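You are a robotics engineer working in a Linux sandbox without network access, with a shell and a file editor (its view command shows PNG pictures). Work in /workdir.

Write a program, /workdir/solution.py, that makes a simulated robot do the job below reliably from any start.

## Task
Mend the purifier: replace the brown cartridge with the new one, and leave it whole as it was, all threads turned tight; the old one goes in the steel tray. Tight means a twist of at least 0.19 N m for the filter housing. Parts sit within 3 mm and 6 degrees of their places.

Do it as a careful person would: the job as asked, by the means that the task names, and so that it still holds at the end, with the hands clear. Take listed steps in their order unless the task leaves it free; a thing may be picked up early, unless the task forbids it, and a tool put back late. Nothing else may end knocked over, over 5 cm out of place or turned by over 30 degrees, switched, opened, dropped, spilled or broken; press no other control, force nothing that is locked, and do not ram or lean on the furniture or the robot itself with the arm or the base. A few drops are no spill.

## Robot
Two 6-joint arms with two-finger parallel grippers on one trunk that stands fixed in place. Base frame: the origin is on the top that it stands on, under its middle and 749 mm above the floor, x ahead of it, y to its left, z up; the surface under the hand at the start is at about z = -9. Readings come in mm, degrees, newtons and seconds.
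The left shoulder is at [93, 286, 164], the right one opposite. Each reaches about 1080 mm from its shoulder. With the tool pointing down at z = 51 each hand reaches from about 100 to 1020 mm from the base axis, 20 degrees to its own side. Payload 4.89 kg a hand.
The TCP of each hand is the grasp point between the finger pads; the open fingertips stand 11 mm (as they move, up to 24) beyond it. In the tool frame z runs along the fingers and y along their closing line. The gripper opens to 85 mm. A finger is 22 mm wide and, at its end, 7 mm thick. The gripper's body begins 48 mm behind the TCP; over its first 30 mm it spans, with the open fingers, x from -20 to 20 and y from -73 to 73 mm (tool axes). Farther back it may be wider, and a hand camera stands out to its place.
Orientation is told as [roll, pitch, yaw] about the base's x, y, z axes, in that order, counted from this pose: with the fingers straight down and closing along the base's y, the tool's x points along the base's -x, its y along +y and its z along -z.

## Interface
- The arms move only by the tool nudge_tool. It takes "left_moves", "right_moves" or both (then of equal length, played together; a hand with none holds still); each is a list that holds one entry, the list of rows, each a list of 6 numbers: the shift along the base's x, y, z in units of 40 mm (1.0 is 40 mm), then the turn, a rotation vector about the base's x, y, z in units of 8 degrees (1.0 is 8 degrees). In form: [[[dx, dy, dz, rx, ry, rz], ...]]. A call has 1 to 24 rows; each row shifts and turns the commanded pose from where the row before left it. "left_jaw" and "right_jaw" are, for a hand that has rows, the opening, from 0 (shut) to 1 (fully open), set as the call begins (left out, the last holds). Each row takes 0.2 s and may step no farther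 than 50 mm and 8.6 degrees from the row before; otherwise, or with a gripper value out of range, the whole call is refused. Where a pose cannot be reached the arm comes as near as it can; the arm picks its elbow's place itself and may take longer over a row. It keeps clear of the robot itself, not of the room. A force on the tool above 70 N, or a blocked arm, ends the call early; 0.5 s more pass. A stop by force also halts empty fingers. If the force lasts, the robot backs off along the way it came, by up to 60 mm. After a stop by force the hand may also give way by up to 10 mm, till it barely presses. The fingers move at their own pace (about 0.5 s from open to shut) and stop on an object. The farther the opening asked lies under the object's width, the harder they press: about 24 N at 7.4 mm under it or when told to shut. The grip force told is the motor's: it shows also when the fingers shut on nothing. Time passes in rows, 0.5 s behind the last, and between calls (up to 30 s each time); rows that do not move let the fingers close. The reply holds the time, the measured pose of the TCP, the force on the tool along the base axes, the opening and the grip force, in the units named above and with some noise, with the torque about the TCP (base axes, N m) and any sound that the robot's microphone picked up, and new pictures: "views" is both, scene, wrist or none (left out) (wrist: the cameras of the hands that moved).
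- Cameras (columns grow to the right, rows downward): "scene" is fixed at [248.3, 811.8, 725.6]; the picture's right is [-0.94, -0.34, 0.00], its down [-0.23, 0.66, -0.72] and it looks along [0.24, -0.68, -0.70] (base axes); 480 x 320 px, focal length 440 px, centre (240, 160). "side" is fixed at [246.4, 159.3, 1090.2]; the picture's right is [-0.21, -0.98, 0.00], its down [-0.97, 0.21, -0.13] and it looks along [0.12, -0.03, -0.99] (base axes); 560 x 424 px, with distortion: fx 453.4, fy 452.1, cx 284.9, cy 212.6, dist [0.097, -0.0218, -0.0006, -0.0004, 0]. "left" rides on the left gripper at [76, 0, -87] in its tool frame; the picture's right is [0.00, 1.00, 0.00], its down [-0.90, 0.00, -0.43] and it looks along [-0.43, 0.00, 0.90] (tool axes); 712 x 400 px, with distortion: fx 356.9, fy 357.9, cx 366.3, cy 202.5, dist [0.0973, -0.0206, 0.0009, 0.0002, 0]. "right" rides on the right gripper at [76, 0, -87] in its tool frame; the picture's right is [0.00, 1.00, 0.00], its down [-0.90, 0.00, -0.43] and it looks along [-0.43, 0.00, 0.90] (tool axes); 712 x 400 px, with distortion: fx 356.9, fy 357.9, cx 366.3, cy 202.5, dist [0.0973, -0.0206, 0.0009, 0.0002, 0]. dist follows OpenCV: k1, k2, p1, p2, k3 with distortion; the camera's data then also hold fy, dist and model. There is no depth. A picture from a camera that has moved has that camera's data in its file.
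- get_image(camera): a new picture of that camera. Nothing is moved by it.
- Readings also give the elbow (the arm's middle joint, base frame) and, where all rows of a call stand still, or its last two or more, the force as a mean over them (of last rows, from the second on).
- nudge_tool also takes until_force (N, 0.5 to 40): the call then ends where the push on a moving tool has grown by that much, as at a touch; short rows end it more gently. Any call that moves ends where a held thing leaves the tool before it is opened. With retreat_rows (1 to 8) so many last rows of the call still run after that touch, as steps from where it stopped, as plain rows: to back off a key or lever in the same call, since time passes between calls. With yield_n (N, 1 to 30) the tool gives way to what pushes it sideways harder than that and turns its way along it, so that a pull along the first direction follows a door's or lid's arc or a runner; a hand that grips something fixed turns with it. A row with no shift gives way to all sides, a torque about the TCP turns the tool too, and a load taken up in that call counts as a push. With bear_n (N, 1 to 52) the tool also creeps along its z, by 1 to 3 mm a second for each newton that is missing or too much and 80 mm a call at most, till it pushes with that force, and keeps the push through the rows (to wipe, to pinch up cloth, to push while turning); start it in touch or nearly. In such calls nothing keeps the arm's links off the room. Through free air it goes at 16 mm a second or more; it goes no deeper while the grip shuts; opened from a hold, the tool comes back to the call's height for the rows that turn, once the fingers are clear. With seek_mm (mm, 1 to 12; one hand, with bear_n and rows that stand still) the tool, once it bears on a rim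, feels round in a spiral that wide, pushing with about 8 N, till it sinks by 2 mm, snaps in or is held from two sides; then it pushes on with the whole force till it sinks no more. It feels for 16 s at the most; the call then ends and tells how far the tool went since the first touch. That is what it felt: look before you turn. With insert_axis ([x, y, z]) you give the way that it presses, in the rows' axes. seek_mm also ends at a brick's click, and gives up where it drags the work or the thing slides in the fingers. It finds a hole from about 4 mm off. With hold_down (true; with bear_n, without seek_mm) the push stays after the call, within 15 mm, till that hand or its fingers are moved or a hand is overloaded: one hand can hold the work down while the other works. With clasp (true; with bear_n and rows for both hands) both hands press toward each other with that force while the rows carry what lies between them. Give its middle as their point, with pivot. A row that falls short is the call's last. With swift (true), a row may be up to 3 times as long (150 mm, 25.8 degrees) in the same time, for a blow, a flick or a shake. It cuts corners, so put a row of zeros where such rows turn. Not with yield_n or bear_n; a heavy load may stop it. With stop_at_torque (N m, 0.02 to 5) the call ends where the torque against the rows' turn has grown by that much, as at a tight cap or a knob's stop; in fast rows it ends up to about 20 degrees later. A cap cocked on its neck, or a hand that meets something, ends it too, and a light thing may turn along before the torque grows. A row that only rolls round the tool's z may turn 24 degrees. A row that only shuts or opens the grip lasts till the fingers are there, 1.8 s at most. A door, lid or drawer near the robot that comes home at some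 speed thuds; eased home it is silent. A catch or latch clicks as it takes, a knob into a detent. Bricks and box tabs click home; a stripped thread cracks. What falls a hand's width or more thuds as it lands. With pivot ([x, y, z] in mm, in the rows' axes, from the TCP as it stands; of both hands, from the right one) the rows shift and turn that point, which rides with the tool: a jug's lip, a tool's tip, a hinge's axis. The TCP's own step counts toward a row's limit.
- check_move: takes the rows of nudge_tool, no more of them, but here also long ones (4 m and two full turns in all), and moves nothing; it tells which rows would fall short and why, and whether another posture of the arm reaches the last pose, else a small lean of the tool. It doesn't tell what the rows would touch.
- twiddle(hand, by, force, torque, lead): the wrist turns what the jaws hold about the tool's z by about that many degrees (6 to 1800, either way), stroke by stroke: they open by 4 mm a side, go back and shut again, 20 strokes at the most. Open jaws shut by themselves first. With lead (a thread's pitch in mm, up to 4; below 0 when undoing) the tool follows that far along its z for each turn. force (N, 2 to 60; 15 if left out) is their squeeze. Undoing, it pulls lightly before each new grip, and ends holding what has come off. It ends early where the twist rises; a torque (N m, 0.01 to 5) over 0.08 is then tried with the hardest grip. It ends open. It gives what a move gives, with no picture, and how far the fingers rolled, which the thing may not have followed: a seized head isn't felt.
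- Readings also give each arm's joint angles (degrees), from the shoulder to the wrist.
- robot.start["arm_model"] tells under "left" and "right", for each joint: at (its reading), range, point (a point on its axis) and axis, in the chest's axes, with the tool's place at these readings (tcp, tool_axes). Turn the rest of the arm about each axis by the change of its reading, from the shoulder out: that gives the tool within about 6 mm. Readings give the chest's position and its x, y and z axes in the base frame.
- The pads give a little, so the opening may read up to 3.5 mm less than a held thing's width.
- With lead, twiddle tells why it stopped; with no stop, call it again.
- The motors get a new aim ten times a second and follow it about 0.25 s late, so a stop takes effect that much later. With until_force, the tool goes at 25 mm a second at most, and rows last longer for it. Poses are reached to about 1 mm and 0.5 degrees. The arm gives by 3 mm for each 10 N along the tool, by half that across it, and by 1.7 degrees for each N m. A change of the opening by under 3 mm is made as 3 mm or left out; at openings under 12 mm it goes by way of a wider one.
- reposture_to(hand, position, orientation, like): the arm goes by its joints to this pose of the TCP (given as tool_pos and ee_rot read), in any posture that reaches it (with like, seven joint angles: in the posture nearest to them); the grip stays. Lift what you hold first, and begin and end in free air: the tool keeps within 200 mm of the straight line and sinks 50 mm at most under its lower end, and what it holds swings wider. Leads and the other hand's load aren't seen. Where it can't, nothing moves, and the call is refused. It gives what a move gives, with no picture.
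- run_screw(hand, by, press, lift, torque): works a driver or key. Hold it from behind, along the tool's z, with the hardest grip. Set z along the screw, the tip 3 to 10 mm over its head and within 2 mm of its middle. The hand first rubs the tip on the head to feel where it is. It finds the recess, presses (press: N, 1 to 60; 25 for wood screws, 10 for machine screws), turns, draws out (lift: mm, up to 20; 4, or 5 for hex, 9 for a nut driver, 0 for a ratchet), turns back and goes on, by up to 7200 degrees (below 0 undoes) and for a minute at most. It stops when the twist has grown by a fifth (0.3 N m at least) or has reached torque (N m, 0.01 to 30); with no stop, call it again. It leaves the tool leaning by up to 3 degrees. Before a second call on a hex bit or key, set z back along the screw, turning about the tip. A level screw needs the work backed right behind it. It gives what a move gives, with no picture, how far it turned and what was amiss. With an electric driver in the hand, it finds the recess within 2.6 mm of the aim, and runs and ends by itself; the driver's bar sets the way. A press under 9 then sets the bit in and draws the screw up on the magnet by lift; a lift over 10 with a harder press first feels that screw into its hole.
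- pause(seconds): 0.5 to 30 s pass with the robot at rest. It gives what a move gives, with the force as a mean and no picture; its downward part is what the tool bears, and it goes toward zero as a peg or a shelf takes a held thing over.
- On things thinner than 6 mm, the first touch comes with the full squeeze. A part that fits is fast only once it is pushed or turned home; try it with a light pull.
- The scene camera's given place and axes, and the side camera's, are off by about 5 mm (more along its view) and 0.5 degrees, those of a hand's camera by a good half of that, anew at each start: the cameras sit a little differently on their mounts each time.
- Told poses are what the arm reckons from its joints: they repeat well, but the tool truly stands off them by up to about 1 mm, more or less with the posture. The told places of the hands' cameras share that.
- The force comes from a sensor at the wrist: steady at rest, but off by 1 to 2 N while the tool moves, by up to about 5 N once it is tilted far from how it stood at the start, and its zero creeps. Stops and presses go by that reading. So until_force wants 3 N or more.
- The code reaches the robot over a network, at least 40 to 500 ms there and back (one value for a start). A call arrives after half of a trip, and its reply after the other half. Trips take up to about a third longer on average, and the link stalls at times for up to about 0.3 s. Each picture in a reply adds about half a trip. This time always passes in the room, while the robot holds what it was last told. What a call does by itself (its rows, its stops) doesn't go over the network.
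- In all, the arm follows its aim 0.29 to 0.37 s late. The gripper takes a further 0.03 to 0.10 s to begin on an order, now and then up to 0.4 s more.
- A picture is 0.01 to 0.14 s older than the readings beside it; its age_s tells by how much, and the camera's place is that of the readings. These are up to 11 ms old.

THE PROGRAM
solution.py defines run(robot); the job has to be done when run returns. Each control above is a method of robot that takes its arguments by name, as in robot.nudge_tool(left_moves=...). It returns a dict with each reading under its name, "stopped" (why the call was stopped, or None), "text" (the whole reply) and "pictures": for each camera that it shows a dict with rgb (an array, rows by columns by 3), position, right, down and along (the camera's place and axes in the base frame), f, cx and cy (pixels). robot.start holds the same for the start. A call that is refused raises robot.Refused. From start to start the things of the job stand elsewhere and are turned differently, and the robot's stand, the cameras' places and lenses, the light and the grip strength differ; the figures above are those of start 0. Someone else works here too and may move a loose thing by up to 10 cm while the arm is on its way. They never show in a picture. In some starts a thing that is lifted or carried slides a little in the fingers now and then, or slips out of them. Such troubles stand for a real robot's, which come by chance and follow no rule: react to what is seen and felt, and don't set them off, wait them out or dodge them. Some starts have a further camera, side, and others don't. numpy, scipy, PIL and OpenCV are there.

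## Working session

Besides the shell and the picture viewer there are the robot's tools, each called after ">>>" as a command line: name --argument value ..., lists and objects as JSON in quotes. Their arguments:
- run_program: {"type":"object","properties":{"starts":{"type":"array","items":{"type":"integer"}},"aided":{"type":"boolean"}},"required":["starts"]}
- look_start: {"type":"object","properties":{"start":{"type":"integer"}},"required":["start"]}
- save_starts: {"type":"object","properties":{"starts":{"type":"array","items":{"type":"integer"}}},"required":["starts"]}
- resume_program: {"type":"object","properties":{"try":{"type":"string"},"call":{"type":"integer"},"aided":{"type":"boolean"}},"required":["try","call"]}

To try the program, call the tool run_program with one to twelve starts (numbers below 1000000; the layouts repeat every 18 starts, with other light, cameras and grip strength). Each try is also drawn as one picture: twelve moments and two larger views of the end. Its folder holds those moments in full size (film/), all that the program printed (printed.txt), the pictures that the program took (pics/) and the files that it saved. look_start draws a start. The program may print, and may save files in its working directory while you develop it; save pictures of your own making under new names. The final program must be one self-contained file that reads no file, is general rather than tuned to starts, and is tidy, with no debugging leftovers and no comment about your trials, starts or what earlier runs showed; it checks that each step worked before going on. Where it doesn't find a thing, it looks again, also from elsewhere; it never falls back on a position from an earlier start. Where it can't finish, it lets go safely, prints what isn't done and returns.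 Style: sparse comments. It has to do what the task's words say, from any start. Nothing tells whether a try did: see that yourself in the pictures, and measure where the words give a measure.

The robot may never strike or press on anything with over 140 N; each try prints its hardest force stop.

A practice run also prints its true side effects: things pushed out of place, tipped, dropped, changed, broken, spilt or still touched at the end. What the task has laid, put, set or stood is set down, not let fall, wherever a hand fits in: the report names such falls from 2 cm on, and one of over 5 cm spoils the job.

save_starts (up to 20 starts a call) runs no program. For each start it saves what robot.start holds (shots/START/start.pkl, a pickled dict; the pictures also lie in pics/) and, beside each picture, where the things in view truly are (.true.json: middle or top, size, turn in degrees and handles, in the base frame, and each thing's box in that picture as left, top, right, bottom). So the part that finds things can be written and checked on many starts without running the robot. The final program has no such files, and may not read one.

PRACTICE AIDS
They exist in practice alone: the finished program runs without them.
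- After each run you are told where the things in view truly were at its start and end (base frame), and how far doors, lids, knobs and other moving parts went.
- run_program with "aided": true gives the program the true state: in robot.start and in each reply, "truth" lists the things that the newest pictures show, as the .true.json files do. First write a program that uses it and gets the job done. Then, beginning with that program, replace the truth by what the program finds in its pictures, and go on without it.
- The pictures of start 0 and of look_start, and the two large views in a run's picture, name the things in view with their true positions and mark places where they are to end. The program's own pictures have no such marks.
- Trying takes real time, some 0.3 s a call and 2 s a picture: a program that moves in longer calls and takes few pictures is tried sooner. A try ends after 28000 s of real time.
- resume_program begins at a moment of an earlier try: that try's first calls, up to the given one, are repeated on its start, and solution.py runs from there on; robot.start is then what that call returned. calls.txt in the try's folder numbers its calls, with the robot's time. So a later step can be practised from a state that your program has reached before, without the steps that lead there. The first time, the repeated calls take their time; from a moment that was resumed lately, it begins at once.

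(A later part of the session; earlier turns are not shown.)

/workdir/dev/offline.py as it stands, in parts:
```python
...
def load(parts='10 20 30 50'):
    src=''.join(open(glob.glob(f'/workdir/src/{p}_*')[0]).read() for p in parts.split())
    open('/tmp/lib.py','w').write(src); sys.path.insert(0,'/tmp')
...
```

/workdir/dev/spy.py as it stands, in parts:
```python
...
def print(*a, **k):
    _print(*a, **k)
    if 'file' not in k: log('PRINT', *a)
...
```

>>> run_program --starts '[7010,7011,7012,7013,7014,7015,7016,7017,7018,7019,7021,7023]'

```text
start 7010: the program ran to its end; ended at 648 s after 278 calls; force stops 0; side effects: none; picture: runs/059_start7010/film.png
truly, at the start (base frame, mm): purifier base middle [347.0, 151.0, 85.0], turned -139.0 degrees; new cartridge middle [534.0, 291.0, 11.0], turned -108.0 degrees; carbon block middle [332.0, 138.0, 78.0], turned -139.0 degrees; guard cage middle [404.0, 200.0, 82.0], turned -139.0 degrees; guard cage middle [332.0, 138.0, 82.0], turned -139.0 degrees; locking bar middle [368.0, 169.0, 156.0], turned -139.0 degrees; filter housing middle [404.0, 200.0, 91.0], turned -139.0 degrees; filter housing middle [332.0, 138.0, 91.0], turned -139.0 degrees; brown cartridge middle [404.0, 200.0, 78.0], turned -139.0 degrees; scrap top [250.0, -223.0, -3.0], turned -69.0 degrees; purifier leaflet middle [558.0, -8.0, 125.0], turned -106.0 degrees; peg stand middle [449.0, 346.0, 6.0], turned -109.0 degrees
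truly, at the end (base frame, mm): purifier base middle [347.0, 151.0, 85.0], turned -139.0 degrees; new cartridge middle [403.0, 201.0, 78.0], turned -36.0 degrees; carbon block middle [332.0, 138.0, 78.0], turned -139.0 degrees; guard cage middle [404.0, 200.0, 82.0], turned -140.0 degrees; guard cage middle [332.0, 138.0, 82.0], turned -139.0 degrees; locking bar middle [368.0, 169.0, 156.0], turned -138.0 degrees; filter housing middle [404.0, 201.0, 91.0], turned -57.0 degrees; filter housing middle [332.0, 138.0, 91.0], turned -139.0 degrees; brown cartridge middle [271.0, -218.0, 38.0], turned -180.0 degrees; scrap top [250.0, -223.0, -3.0], turned -69.0 degrees; peg stand middle [449.0, 346.0, 6.0], turned -109.0 degrees
The cartridge is replaced and the purifier is closed.

start 7011: the program ran to its end; ended at 651 s after 292 calls; force stops 0; side effects: none; picture: runs/059_start7011/film.png
truly, at the start (base frame, mm): purifier base middle [214.0, 94.0, 89.0], turned -127.0 degrees; new cartridge middle [259.0, 297.0, 15.0], turned -58.0 degrees; carbon block middle [202.0, 78.0, 81.0], turned -127.0 degrees; guard cage middle [259.0, 155.0, 85.0], turned -127.0 degrees; guard cage middle [202.0, 78.0, 85.0], turned -127.0 degrees; locking bar middle [230.0, 117.0, 160.0], turned -127.0 degrees; filter housing middle [259.0, 155.0, 95.0], turned -127.0 degrees; filter housing middle [202.0, 78.0, 95.0], turned -127.0 degrees; brown cartridge middle [259.0, 155.0, 81.0], turned -127.0 degrees; scrap top [301.0, -197.0, 0.0], turned -76.0 degrees; purifier leaflet middle [540.0, 176.0, 129.0], turned -83.0 degrees; peg stand middle [334.0, 397.0, 9.0], turned -86.0 degrees; steel tray middle [301.0, -197.0, 16.0], turned -76.0 degrees
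truly, at the end (base frame, mm): purifier base middle [214.0, 95.0, 89.0], turned -126.0 degrees; new cartridge middle [258.0, 156.0, 81.0], turned 68.0 degrees; carbon block middle [202.0, 79.0, 81.0], turned -126.0 degrees; guard cage middle [259.0, 155.0, 85.0], turned -126.0 degrees; guard cage middle [202.0, 79.0, 85.0], turned -126.0 degrees; locking bar middle [230.0, 117.0, 160.0], turned -127.0 degrees; filter housing middle [258.0, 155.0, 95.0], turned -76.0 degrees; filter housing middle [202.0, 79.0, 95.0], turned -126.0 degrees; brown cartridge middle [302.0, -198.0, 42.0], turned -90.0 degrees; scrap top [301.0, -197.0, 0.0], turned -76.0 degrees; purifier leaflet middle [540.0, 176.0, 129.0], turned -83.0 degrees; peg stand middle [334.0, 397.0, 9.0], turned -86.0 degrees
The cartridge is replaced and the purifier is closed.

start 7012: the program ran to its end; ended at 606 s after 246 calls; force stops 0; side effects: none; picture: runs/059_start7012/film.png
truly, at the start (base frame, mm): purifier base middle [318.0, 95.0, 89.0], turned -74.0 degrees; new cartridge middle [354.0, 390.0, 50.0], turned -123.0 degrees; carbon block middle [324.0, 76.0, 81.0], turned -74.0 degrees; guard cage middle [297.0, 167.0, 85.0], turned -74.0 degrees; guard cage middle [324.0, 76.0, 85.0], turned -74.0 degrees; locking bar middle [311.0, 122.0, 160.0], turned -74.0 degrees; filter housing middle [297.0, 167.0, 95.0], turned -74.0 degrees; filter housing middle [324.0, 76.0, 95.0], turned -74.0 degrees; brown cartridge middle [297.0, 167.0, 81.0], turned -74.0 degrees; scrap top [387.0, -152.0, 0.0], turned -81.0 degrees; purifier leaflet middle [591.0, 186.0, 129.0], turned -88.0 degrees; steel tray middle [387.0, -152.0, 16.0], turned -81.0 degrees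; peg stand middle [312.0, 423.0, 9.0], turned -82.0 degrees
truly, at the end (base frame, mm): purifier base middle [318.0, 96.0, 89.0], turned -74.0 degrees; new cartridge middle [297.0, 168.0, 81.0], turned 161.0 degrees; carbon block middle [324.0, 77.0, 81.0], turned -74.0 degrees; guard cage middle [297.0, 168.0, 85.0], turned -73.0 degrees; guard cage middle [324.0, 77.0, 85.0], turned -74.0 degrees; locking bar middle [310.0, 122.0, 160.0], turned -74.0 degrees; filter housing middle [297.0, 168.0, 95.0], turned -49.0 degrees; filter housing middle [324.0, 77.0, 95.0], turned -74.0 degrees; brown cartridge middle [387.0, -153.0, 42.0], turned -58.0 degrees; scrap top [387.0, -152.0, 0.0], turned -81.0 degrees; purifier leaflet middle [591.0, 186.0, 129.0], turned -88.0 degrees; peg stand middle [312.0, 423.0, 9.0], turned -82.0 degrees
The cartridge is replaced and the purifier is closed.

start 7013: the program ran to its end; ended at 736 s after 312 calls; force stops 0; side effects: none; picture: runs/059_start7013/film.png
truly, at the start (base frame, mm): purifier base middle [216.0, 108.0, 90.0], turned -127.0 degrees; new cartridge middle [381.0, 482.0, 16.0], turned -33.0 degrees; carbon block middle [204.0, 92.0, 82.0], turned -127.0 degrees; guard cage middle [261.0, 168.0, 86.0], turned -127.0 degrees; guard cage middle [204.0, 92.0, 86.0], turned -127.0 degrees; locking bar middle [232.0, 130.0, 161.0], turned -127.0 degrees; filter housing middle [261.0, 168.0, 95.0], turned -127.0 degrees; filter housing middle [204.0, 92.0, 95.0], turned -127.0 degrees; brown cartridge middle [261.0, 168.0, 82.0], turned -127.0 degrees; scrap top [278.0, -211.0, 1.0], turned -99.0 degrees; purifier leaflet middle [513.0, 44.0, 130.0], turned -85.0 degrees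; peg stand middle [288.0, 405.0, 10.0], turned -121.0 degrees
truly, at the end (base frame, mm): purifier base middle [216.0, 108.0, 90.0], turned -127.0 degrees; new cartridge middle [261.0, 169.0, 82.0], turned -104.0 degrees; carbon block middle [204.0, 92.0, 82.0], turned -127.0 degrees; guard cage middle [261.0, 168.0, 86.0], turned -126.0 degrees; guard cage middle [204.0, 92.0, 86.0], turned -127.0 degrees; locking bar middle [232.0, 131.0, 161.0], turned 53.0 degrees; filter housing middle [260.0, 169.0, 95.0], turned -43.0 degrees; filter housing middle [204.0, 92.0, 95.0], turned -127.0 degrees; brown cartridge middle [278.0, -213.0, 43.0], turned -150.0 degrees; scrap top [278.0, -211.0, 1.0], turned -99.0 degrees; peg stand middle [288.0, 405.0, 10.0], turned -121.0 degrees
Trying to put the locking bar back: the bar is not where it was
The cartridge is replaced and the purifier is closed.

start 7014: the program ran to its end; ended at 621 s after 266 calls; force stops 0; side effects: none; picture: runs/059_start7014/film.png
truly, at the start (base frame, mm): purifier base middle [277.0, 112.0, 90.0], turned -81.0 degrees; new cartridge middle [381.0, 368.0, 50.0], turned -162.0 degrees; carbon block middle [281.0, 92.0, 82.0], turned -81.0 degrees; guard cage middle [265.0, 186.0, 86.0], turned -81.0 degrees; guard cage middle [281.0, 92.0, 86.0], turned -81.0 degrees; locking bar middle [273.0, 139.0, 161.0], turned -81.0 degrees; filter housing middle [265.0, 186.0, 95.0], turned -81.0 degrees; filter housing middle [281.0, 92.0, 95.0], turned -81.0 degrees; brown cartridge middle [265.0, 186.0, 82.0], turned -81.0 degrees; scrap top [362.0, -151.0, 1.0], turned -73.0 degrees; purifier leaflet middle [587.0, 67.0, 130.0], turned -84.0 degrees;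 peg stand middle [360.0, 328.0, 10.0], turned -99.0 degrees; steel tray middle [362.0, -151.0, 17.0], turned -73.0 degrees
truly, at the end (base frame, mm): purifier base middle [277.0, 112.0, 90.0], turned -81.0 degrees; new cartridge middle [264.0, 187.0, 82.0], turned 147.0 degrees; carbon block middle [280.0, 93.0, 82.0], turned -81.0 degrees; guard cage middle [265.0, 187.0, 86.0], turned -81.0 degrees; guard cage middle [280.0, 93.0, 86.0], turned -81.0 degrees; locking bar middle [272.0, 140.0, 161.0], turned -81.0 degrees; filter housing middle [265.0, 186.0, 95.0], turned -57.0 degrees; filter housing middle [280.0, 93.0, 95.0], turned -81.0 degrees; brown cartridge middle [362.0, -151.0, 42.0], turned -101.0 degrees; scrap top [362.0, -151.0, 1.0], turned -73.0 degrees; peg stand middle [360.0, 328.0, 10.0], turned -99.0 degrees
The cartridge is replaced and the purifier is closed.

start 7015: the program ran to its end; ended at 610 s after 274 calls; force stops 0; side effects: none; picture: runs/059_start7015/film.png
truly, at the start (base frame, mm): purifier base middle [218.0, -23.0, 91.0], turned -137.0 degrees; new cartridge middle [383.0, 255.0, 52.0], turned -110.0 degrees; carbon block middle [203.0, -36.0, 83.0], turned -137.0 degrees; guard cage middle [273.0, 28.0, 87.0], turned -137.0 degrees; guard cage middle [203.0, -36.0, 87.0], turned -137.0 degrees; locking bar middle [238.0, -4.0, 162.0], turned -137.0 degrees; filter housing middle [273.0, 28.0, 96.0], turned -137.0 degrees; filter housing middle [203.0, -36.0, 96.0], turned -137.0 degrees; brown cartridge middle [273.0, 28.0, 83.0], turned -137.0 degrees; scrap top [245.0, -358.0, 2.0], turned -138.0 degrees; purifier leaflet middle [526.0, -123.0, 131.0], turned -104.0 degrees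; steel tray middle [245.0, -358.0, 18.0], turned -138.0 degrees; peg stand middle [391.0, 284.0, 11.0], turned -91.0 degrees
truly, at the end (base frame, mm): purifier base middle [218.0, -22.0, 91.0], turned -137.0 degrees; new cartridge middle [273.0, 29.0, 83.0], turned 144.0 degrees; carbon block middle [203.0, -35.0, 83.0], turned -137.0 degrees; guard cage middle [273.0, 29.0, 87.0], turned -138.0 degrees; guard cage middle [203.0, -35.0, 87.0], turned -137.0 degrees; locking bar middle [238.0, -3.0, 162.0], turned -137.0 degrees; filter housing middle [273.0, 30.0, 96.0], turned -27.0 degrees; filter housing middle [203.0, -35.0, 96.0], turned -137.0 degrees; brown cartridge middle [270.0, -337.0, 44.0], turned -173.0 degrees; scrap top [245.0, -358.0, 2.0], turned -138.0 degrees; peg stand middle [391.0, 284.0, 11.0], turned -91.0 degrees; purifier leaflet middle [526.0, -123.0, 131.0], turned -104.0 degrees
The cartridge is replaced and the purifier is closed.

start 7016: the program ran to its end; ended at 679 s after 263 calls; force stops 0; side effects: none; picture: runs/059_start7016/film.png
truly, at the start (base frame, mm): purifier base middle [311.0, 63.0, 89.0], turned -134.0 degrees; new cartridge middle [468.0, 353.0, 14.0], turned -126.0 degrees; carbon block middle [297.0, 49.0, 81.0], turned -134.0 degrees; guard cage middle [362.0, 117.0, 85.0], turned -134.0 degrees; guard cage middle [297.0, 49.0, 85.0], turned -134.0 degrees; locking bar middle [330.0, 83.0, 160.0], turned -134.0 degrees; filter housing middle [362.0, 117.0, 94.0], turned -134.0 degrees; filter housing middle [297.0, 49.0, 94.0], turned -134.0 degrees; brown cartridge middle [362.0, 117.0, 81.0], turned -134.0 degrees; scrap top [263.0, -206.0, 0.0], turned -103.0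 degrees; purifier leaflet middle [552.0, 27.0, 129.0], turned -104.0 degrees; steel tray middle [263.0, -206.0, 16.0], turned -103.0 degrees; peg stand middle [348.0, 393.0, 9.0], turned -127.0 degrees
truly, at the end (base frame, mm): purifier base middle [310.0, 63.0, 89.0], turned -133.0 degrees; new cartridge middle [362.0, 118.0, 81.0], turned -160.0 degrees; carbon block middle [297.0, 49.0, 81.0], turned -133.0 degrees; guard cage middle [363.0, 118.0, 85.0], turned -134.0 degrees; guard cage middle [297.0, 49.0, 85.0], turned -133.0 degrees; locking bar middle [329.0, 83.0, 160.0], turned -134.0 degrees; filter housing middle [362.0, 118.0, 94.0], turned -51.0 degrees; filter housing middle [297.0, 49.0, 94.0], turned -133.0 degrees; brown cartridge middle [264.0, -207.0, 42.0], turned 180.0 degrees; scrap top [263.0, -206.0, 0.0], turned -103.0 degrees; peg stand middle [348.0, 393.0, 9.0], turned -127.0 degrees
The cartridge is replaced and the purifier is closed.

start 7017: the program ran to its end; ended at 662 s after 270 calls; force stops 0; side effects: none; picture: runs/059_start7017/film.png
truly, at the start (base frame, mm): purifier base middle [297.0, 32.0, 90.0], turned -151.0 degrees; new cartridge middle [403.0, 270.0, 51.0], turned -4.0 degrees; carbon block middle [279.0, 23.0, 83.0], turned -151.0 degrees; guard cage middle [362.0, 69.0, 87.0], turned -151.0 degrees; guard cage middle [279.0, 23.0, 87.0], turned -151.0 degrees; locking bar middle [321.0, 46.0, 161.0], turned -151.0 degrees; filter housing middle [362.0, 69.0, 96.0], turned -151.0 degrees; filter housing middle [279.0, 23.0, 96.0], turned -151.0 degrees; brown cartridge middle [362.0, 69.0, 83.0], turned -151.0 degrees; scrap top [184.0, -267.0, 2.0], turned -69.0 degrees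; purifier leaflet middle [549.0, -43.0, 130.0], turned -104.0 degrees; peg stand middle [440.0, 259.0, 11.0], turned -78.0 degrees
truly, at the end (base frame, mm): purifier base middle [297.0, 32.0, 90.0], turned -151.0 degrees; new cartridge middle [363.0, 69.0, 83.0], turned -123.0 degrees; carbon block middle [279.0, 23.0, 83.0], turned -151.0 degrees; guard cage middle [363.0, 69.0, 87.0], turned -151.0 degrees; guard cage middle [279.0, 23.0, 87.0], turned -151.0 degrees; locking bar middle [321.0, 46.0, 161.0], turned -151.0 degrees; filter housing middle [362.0, 69.0, 96.0], turned -60.0 degrees; filter housing middle [279.0, 23.0, 96.0], turned -151.0 degrees; brown cartridge middle [185.0, -269.0, 43.0], turned -59.0 degrees; scrap top [184.0, -267.0, 2.0], turned -69.0 degrees; peg stand middle [440.0, 259.0, 11.0], turned -78.0 degrees
Trying to put the new cartridge in: the new is not in the fingers
The cartridge is replaced and the purifier is closed.

start 7018: the program ran to its end; ended at 626 s after 285 calls; force stops 0; side effects: none; picture: runs/059_start7018/film.png
truly, at the start (base frame, mm): purifier base middle [276.0, 199.0, 92.0], turned -52.0 degrees; new cartridge middle [356.0, 434.0, 52.0], turned 161.0 degrees; carbon block middle [289.0, 183.0, 84.0], turned -52.0 degrees; guard cage middle [230.0, 257.0, 88.0], turned -52.0 degrees; guard cage middle [289.0, 183.0, 88.0], turned -52.0 degrees; locking bar middle [259.0, 220.0, 162.0], turned -52.0 degrees; filter housing middle [230.0, 257.0, 97.0], turned -52.0 degrees; filter housing middle [289.0, 183.0, 97.0], turned -52.0 degrees; brown cartridge middle [230.0, 257.0, 84.0], turned -52.0 degrees; scrap top [269.0, -185.0, 3.0], turned -89.0 degrees;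 purifier leaflet middle [536.0, 83.0, 131.0], turned -84.0 degrees; peg stand middle [312.0, 420.0, 12.0], turned -104.0 degrees; steel tray middle [269.0, -185.0, 19.0], turned -89.0 degrees
truly, at the end (base frame, mm): purifier base middle [276.0, 200.0, 92.0], turned -52.0 degrees; new cartridge middle [229.0, 260.0, 84.0], turned 49.0 degrees; carbon block middle [288.0, 185.0, 84.0], turned -52.0 degrees; guard cage middle [229.0, 260.0, 88.0], turned -53.0 degrees; guard cage middle [288.0, 185.0, 88.0], turned -52.0 degrees; locking bar middle [258.0, 222.0, 162.0], turned -52.0 degrees; filter housing middle [229.0, 259.0, 97.0], turned -63.0 degrees; filter housing middle [288.0, 185.0, 97.0], turned -52.0 degrees; brown cartridge middle [269.0, -186.0, 44.0], turned -90.0 degrees; scrap top [269.0, -185.0, 3.0], turned -89.0 degrees; peg stand middle [312.0, 420.0, 12.0], turned -104.0 degrees
The cartridge is replaced and the purifier is closed.

start 7019: the program ran to its end; ended at 613 s after 271 calls; force stops 0; side effects: none; picture: runs/059_start7019/film.png
truly, at the start (base frame, mm): purifier base middle [264.0, 209.0, 87.0], turned -80.0 degrees; new cartridge middle [215.0, 534.0, 13.0], turned -125.0 degrees; carbon block middle [268.0, 190.0, 79.0], turned -80.0 degrees; guard cage middle [252.0, 283.0, 83.0], turned -80.0 degrees; guard cage middle [268.0, 190.0, 83.0], turned -80.0 degrees; locking bar middle [260.0, 236.0, 158.0], turned -80.0 degrees; filter housing middle [252.0, 283.0, 93.0], turned -80.0 degrees; filter housing middle [268.0, 190.0, 93.0], turned -80.0 degrees; brown cartridge middle [252.0, 283.0, 79.0], turned -80.0 degrees; scrap top [286.0, -119.0, -2.0], turned -119.0 degrees; peg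 stand middle [321.0, 447.0, 7.0], turned -88.0 degrees; purifier leaflet middle [586.0, 74.0, 127.0], turned -81.0 degrees; steel tray middle [286.0, -119.0, 14.0], turned -119.0 degrees
truly, at the end (base frame, mm): purifier base middle [264.0, 211.0, 87.0], turned -80.0 degrees; new cartridge middle [250.0, 285.0, 79.0], turned -96.0 degrees; carbon block middle [267.0, 191.0, 79.0], turned -80.0 degrees; guard cage middle [251.0, 284.0, 83.0], turned -79.0 degrees; guard cage middle [267.0, 191.0, 83.0], turned -80.0 degrees; locking bar middle [259.0, 238.0, 158.0], turned -80.0 degrees; filter housing middle [251.0, 285.0, 93.0], turned -86.0 degrees; filter housing middle [267.0, 191.0, 93.0], turned -80.0 degrees; brown cartridge middle [286.0, -119.0, 40.0], turned -58.0 degrees; scrap top [286.0, -119.0, -2.0], turned -119.0 degrees; peg stand middle [321.0, 447.0, 7.0], turned -88.0 degrees
The cartridge is replaced and the purifier is closed.

start 7021: the program ran to its end; ended at 668 s after 285 calls; force stops 0; side effects: none; picture: runs/059_start7021/film.png
truly, at the start (base frame, mm): purifier base middle [236.0, 114.0, 90.0], turned -90.0 degrees; new cartridge middle [298.0, 413.0, 16.0], turned 128.0 degrees; carbon block middle [236.0, 94.0, 82.0], turned -90.0 degrees; guard cage middle [235.0, 189.0, 86.0], turned -90.0 degrees; guard cage middle [236.0, 94.0, 86.0], turned -90.0 degrees; locking bar middle [236.0, 142.0, 161.0], turned -90.0 degrees; filter housing middle [235.0, 189.0, 95.0], turned -90.0 degrees; filter housing middle [236.0, 94.0, 95.0], turned -90.0 degrees; brown cartridge middle [235.0, 189.0, 82.0], turned -90.0 degrees; scrap top [312.0, -238.0, 1.0], turned -78.0 degrees; purifier leaflet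 middle [493.0, 6.0, 130.0], turned -80.0 degrees; steel tray middle [312.0, -238.0, 17.0], turned -78.0 degrees
truly, at the end (base frame, mm): purifier base middle [235.0, 114.0, 90.0], turned -89.0 degrees; new cartridge middle [235.0, 190.0, 82.0], turned -14.0 degrees; carbon block middle [235.0, 94.0, 82.0], turned -89.0 degrees; guard cage middle [234.0, 189.0, 86.0], turned -89.0 degrees; guard cage middle [235.0, 94.0, 86.0], turned -89.0 degrees; locking bar middle [235.0, 142.0, 161.0], turned -89.0 degrees; filter housing middle [234.0, 189.0, 95.0], turned -105.0 degrees; filter housing middle [235.0, 94.0, 95.0], turned -89.0 degrees; brown cartridge middle [312.0, -237.0, 43.0], turned -91.0 degrees; scrap top [312.0, -238.0, 1.0], turned -78.0 degrees
The cartridge is replaced and the purifier is closed.

start 7023: the program ran to its end; ended at 662 s after 279 calls; force stops 0; side effects: none; picture: runs/059_start7023/film.png
truly, at the start (base frame, mm): purifier base middle [279.0, 186.0, 93.0], turned -99.0 degrees; new cartridge middle [358.0, 367.0, 18.0], turned 42.0 degrees; carbon block middle [277.0, 166.0, 85.0], turned -99.0 degrees; guard cage middle [291.0, 260.0, 89.0], turned -99.0 degrees; guard cage middle [277.0, 166.0, 89.0], turned -99.0 degrees; locking bar middle [284.0, 213.0, 163.0], turned -99.0 degrees; filter housing middle [290.0, 260.0, 98.0], turned -99.0 degrees; filter housing middle [276.0, 166.0, 98.0], turned -99.0 degrees; brown cartridge middle [291.0, 260.0, 85.0], turned -99.0 degrees; scrap top [398.0, -145.0, 4.0], turned -119.0 degrees; small red t-shirt middle [42.0, 841.0, 39.0], its own corners (two of the hem, then the upper outer ends) [[-3.0, 829.0, 7.0], [39.0, 829.0, 5.0],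 [98.0, 777.0, 5.0], [7.0, 939.0, 5.0]], the middle of its top edge [93.0, 863.0, 11.0], 20% lying open; wash tray middle [45.0, 848.0, 16.0], turned -82.0 degrees; steel tray middle [398.0, -145.0, 20.0], turned -119.0 degrees; peg stand middle [286.0, 474.0, 13.0], turned -108.0 degrees
truly, at the end (base frame, mm): purifier base middle [279.0, 185.0, 93.0], turned -99.0 degrees; new cartridge middle [291.0, 260.0, 85.0], turned 96.0 degrees; carbon block middle [276.0, 166.0, 85.0], turned -99.0 degrees; guard cage middle [290.0, 260.0, 89.0], turned -92.0 degrees; guard cage middle [276.0, 166.0, 89.0], turned -99.0 degrees; locking bar middle [283.0, 213.0, 163.0], turned -99.0 degrees; filter housing middle [290.0, 260.0, 98.0], turned 10.0 degrees; filter housing middle [276.0, 166.0, 98.0], turned -99.0 degrees; brown cartridge middle [399.0, -146.0, 45.0], turned -88.0 degrees; scrap top [398.0, -145.0, 4.0], turned -119.0 degrees; purifier leaflet middle [569.0, 184.0, 132.0], turned -79.0 degrees; peg stand middle [286.0, 474.0, 13.0], turned -108.0 degrees
truly, parts that move: green gift box left outer wall turns from 90 (shut) to 0 (open) degrees: -0 at the start, -0 to -0 on the way, -0 at the end; green gift box right outer wall turns from 90 (shut) to 0 (open) degrees: -0 at the start, -0 to -0 on the way, -0 at the end; green gift box right front ear turns from 90 (shut) to 0 (open) degrees: -0 at the start, -0 to -0 on the way, -0 at the end; green gift box front wall turns from 90 (shut) to 0 (open) degrees: 0 at the start, 0 to 0 on the way, 0 at the end
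The cartridge is replaced and the purifier is closed.
```

View /workdir/runs/059_start7013/film.png

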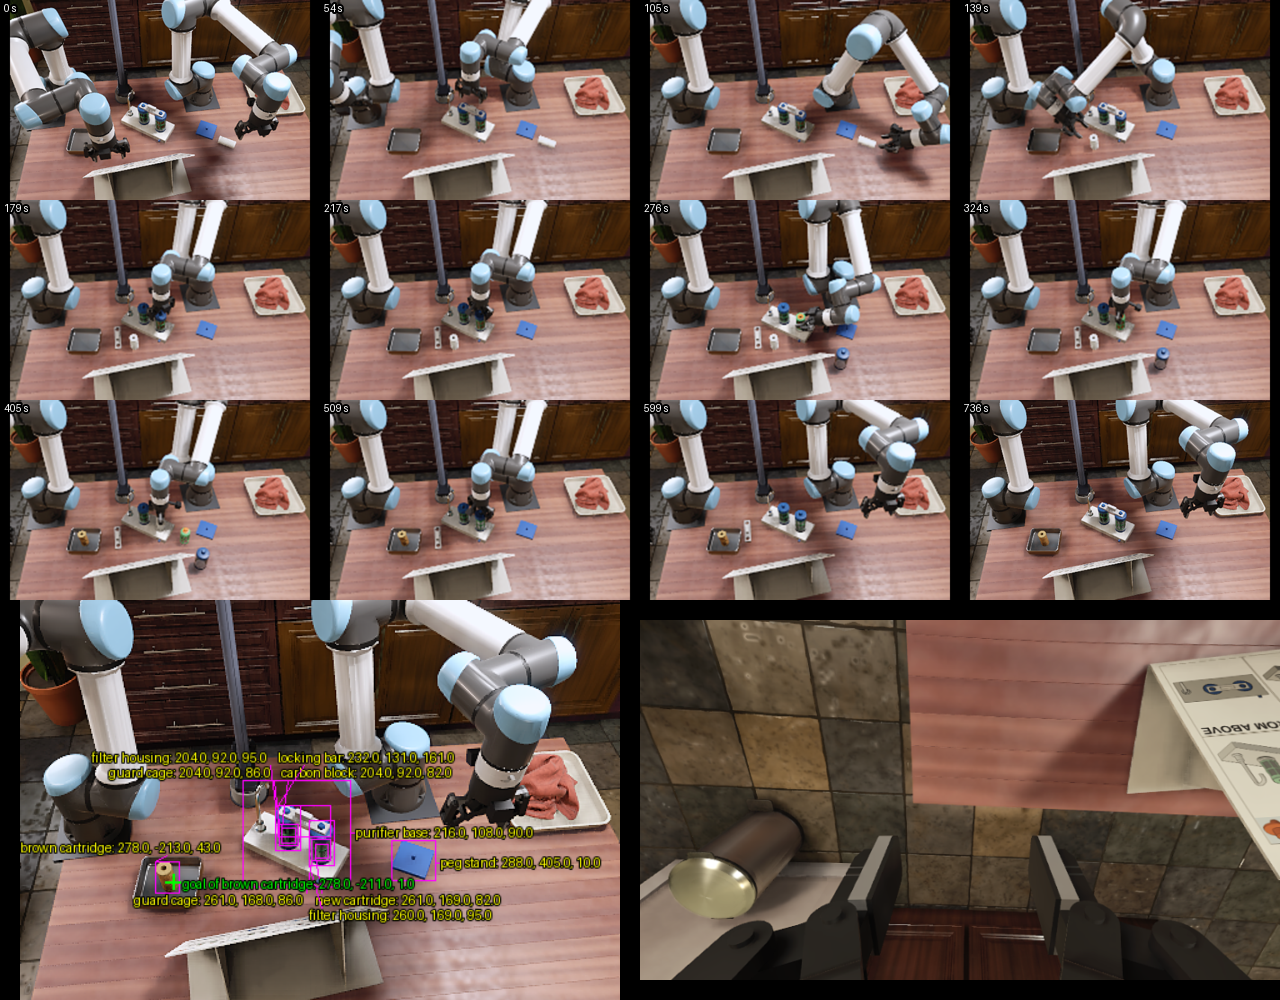

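View /workdir/runs/059_start7017/film.png

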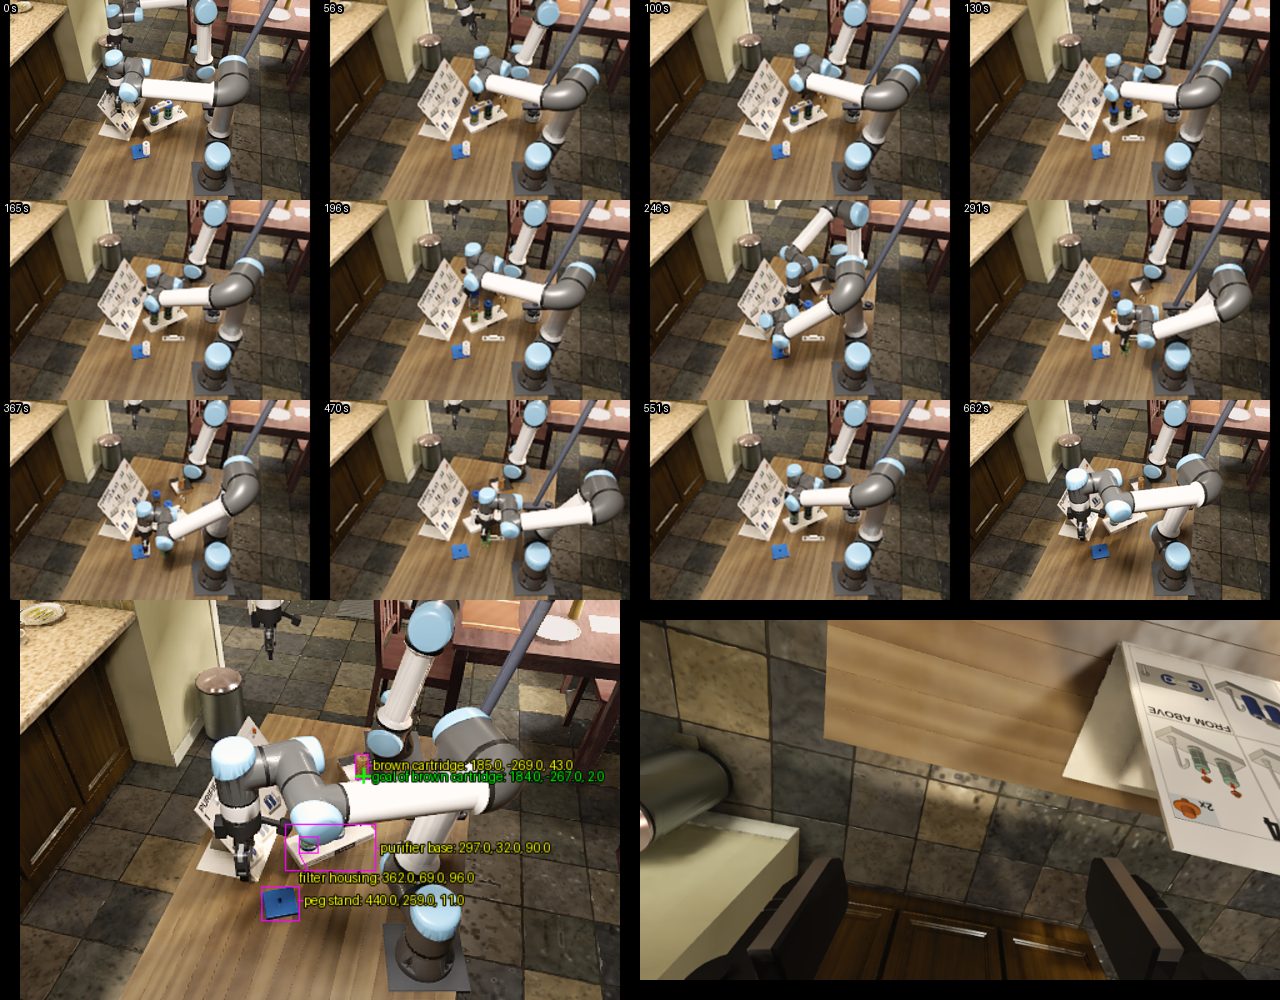

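```bash
cd /workdir && python3 - <<'E'
import glob,json
import numpy as np
for r,a in (('7013',-16),('7017',-32)):
  for f in sorted(glob.glob(f'runs/059_start{r}/pics/*.json'))[a:]:
    j=json.load(open(f)); print(f.split('/')[-1][:-5],[round(x) for x in j['position']],round(np.degrees(np.arctan2(j['right'][1],j['right'][0]))),end='; ')
  print('\n')
E
```

```text
288_left [195, -52, 191] 90; 291_left [194, -51, 121] 90; 297_left [499, 400, 509] 90; 299_left [308, 419, 508] 90; 301_right [327, -109, 506] 90; 303_right [307, -310, 507] 90; 305_left [309, 129, 508] 90; 307_left [328, -51, 508] 90; 316_left [223, -21, 196] 0; 319_left [222, -23, 125] 0; 324_left [406, 30, 176] -90; 331_left [414, 31, 194] -90; 336_left [329, -46, 191] 179; 339_left [331, -46, 121] -180; 344_left [188, 68, 310] 143; 350_left [188, 69, 340] 143; 

124_left [417, 121, 282] -46; 127_left [417, 122, 211] -46; 133_left [227, 289, 215] 75; 140_left [230, 287, 236] 75; 146_right [498, 67, 224] -90; 149_right [470, 67, 164] -91; 157_right [185, -162, 191] 0; 164_right [184, -130, 183] 0; 168_left [327, 270, 243] 90; 172_left [327, 269, 173] 90; 180_left [498, 399, 508] 90; 182_left [308, 419, 508] 90; 185_right [327, -109, 507] 90; 187_right [307, -309, 508] 90; 189_left [308, 130, 509] 90; 191_left [461, 269, 508] 90; 196_left [335, 272, 242] 89; 199_left [335, 272, 173] 89; 204_left [401, 136, 243] -31; 210_left [398, 131, 276] -31; 212_left [226, 290, 233] 75; 215_left [225, 290, 164] 75; 221_left [417, 123, 315] -46; 228_left [416, 121, 283] -46; 237_left [313, -33, 266] 29; 240_left [314, -33, 197] 29; 247_left [286, 69, 365] 89; 291_left [288, 45, 299] 108; 294_left [175, 170, 191] 90; 297_left [176, 171, 121] 90; 302_left [255, 8, 312] 119; 308_left [255, 8, 339] 119; 
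```

```bash
cd /workdir && awk '$2>362 && $2<385' runs/059_start7017/calls.txt | cut -c1-200; python3 -c "print([(s,s%18) for s in range(8010,8028)])"
```

```text
141 363.1 s nudge_tool
142 366.7 s nudge_tool
143 367.7 s nudge_tool
144 368.8 s nudge_tool
145 369.9 s nudge_tool
146 372.4 s nudge_tool
147 373.5 s nudge_tool
148 375.1 s nudge_tool
149 377.9 s nudge_tool
150 379.7 s nudge_tool
151 380.7 s nudge_tool
152 382.6 s nudge_tool
153 383.5 s nudge_tool
[(8010, 0), (8011, 1), (8012, 2), (8013, 3), (8014, 4), (8015, 5), (8016, 6), (8017, 7), (8018, 8), (8019, 9), (8020, 10), (8021, 11), (8022, 12), (8023, 13), (8024, 14), (8025, 15), (8026, 16), (8027, 17)]
```

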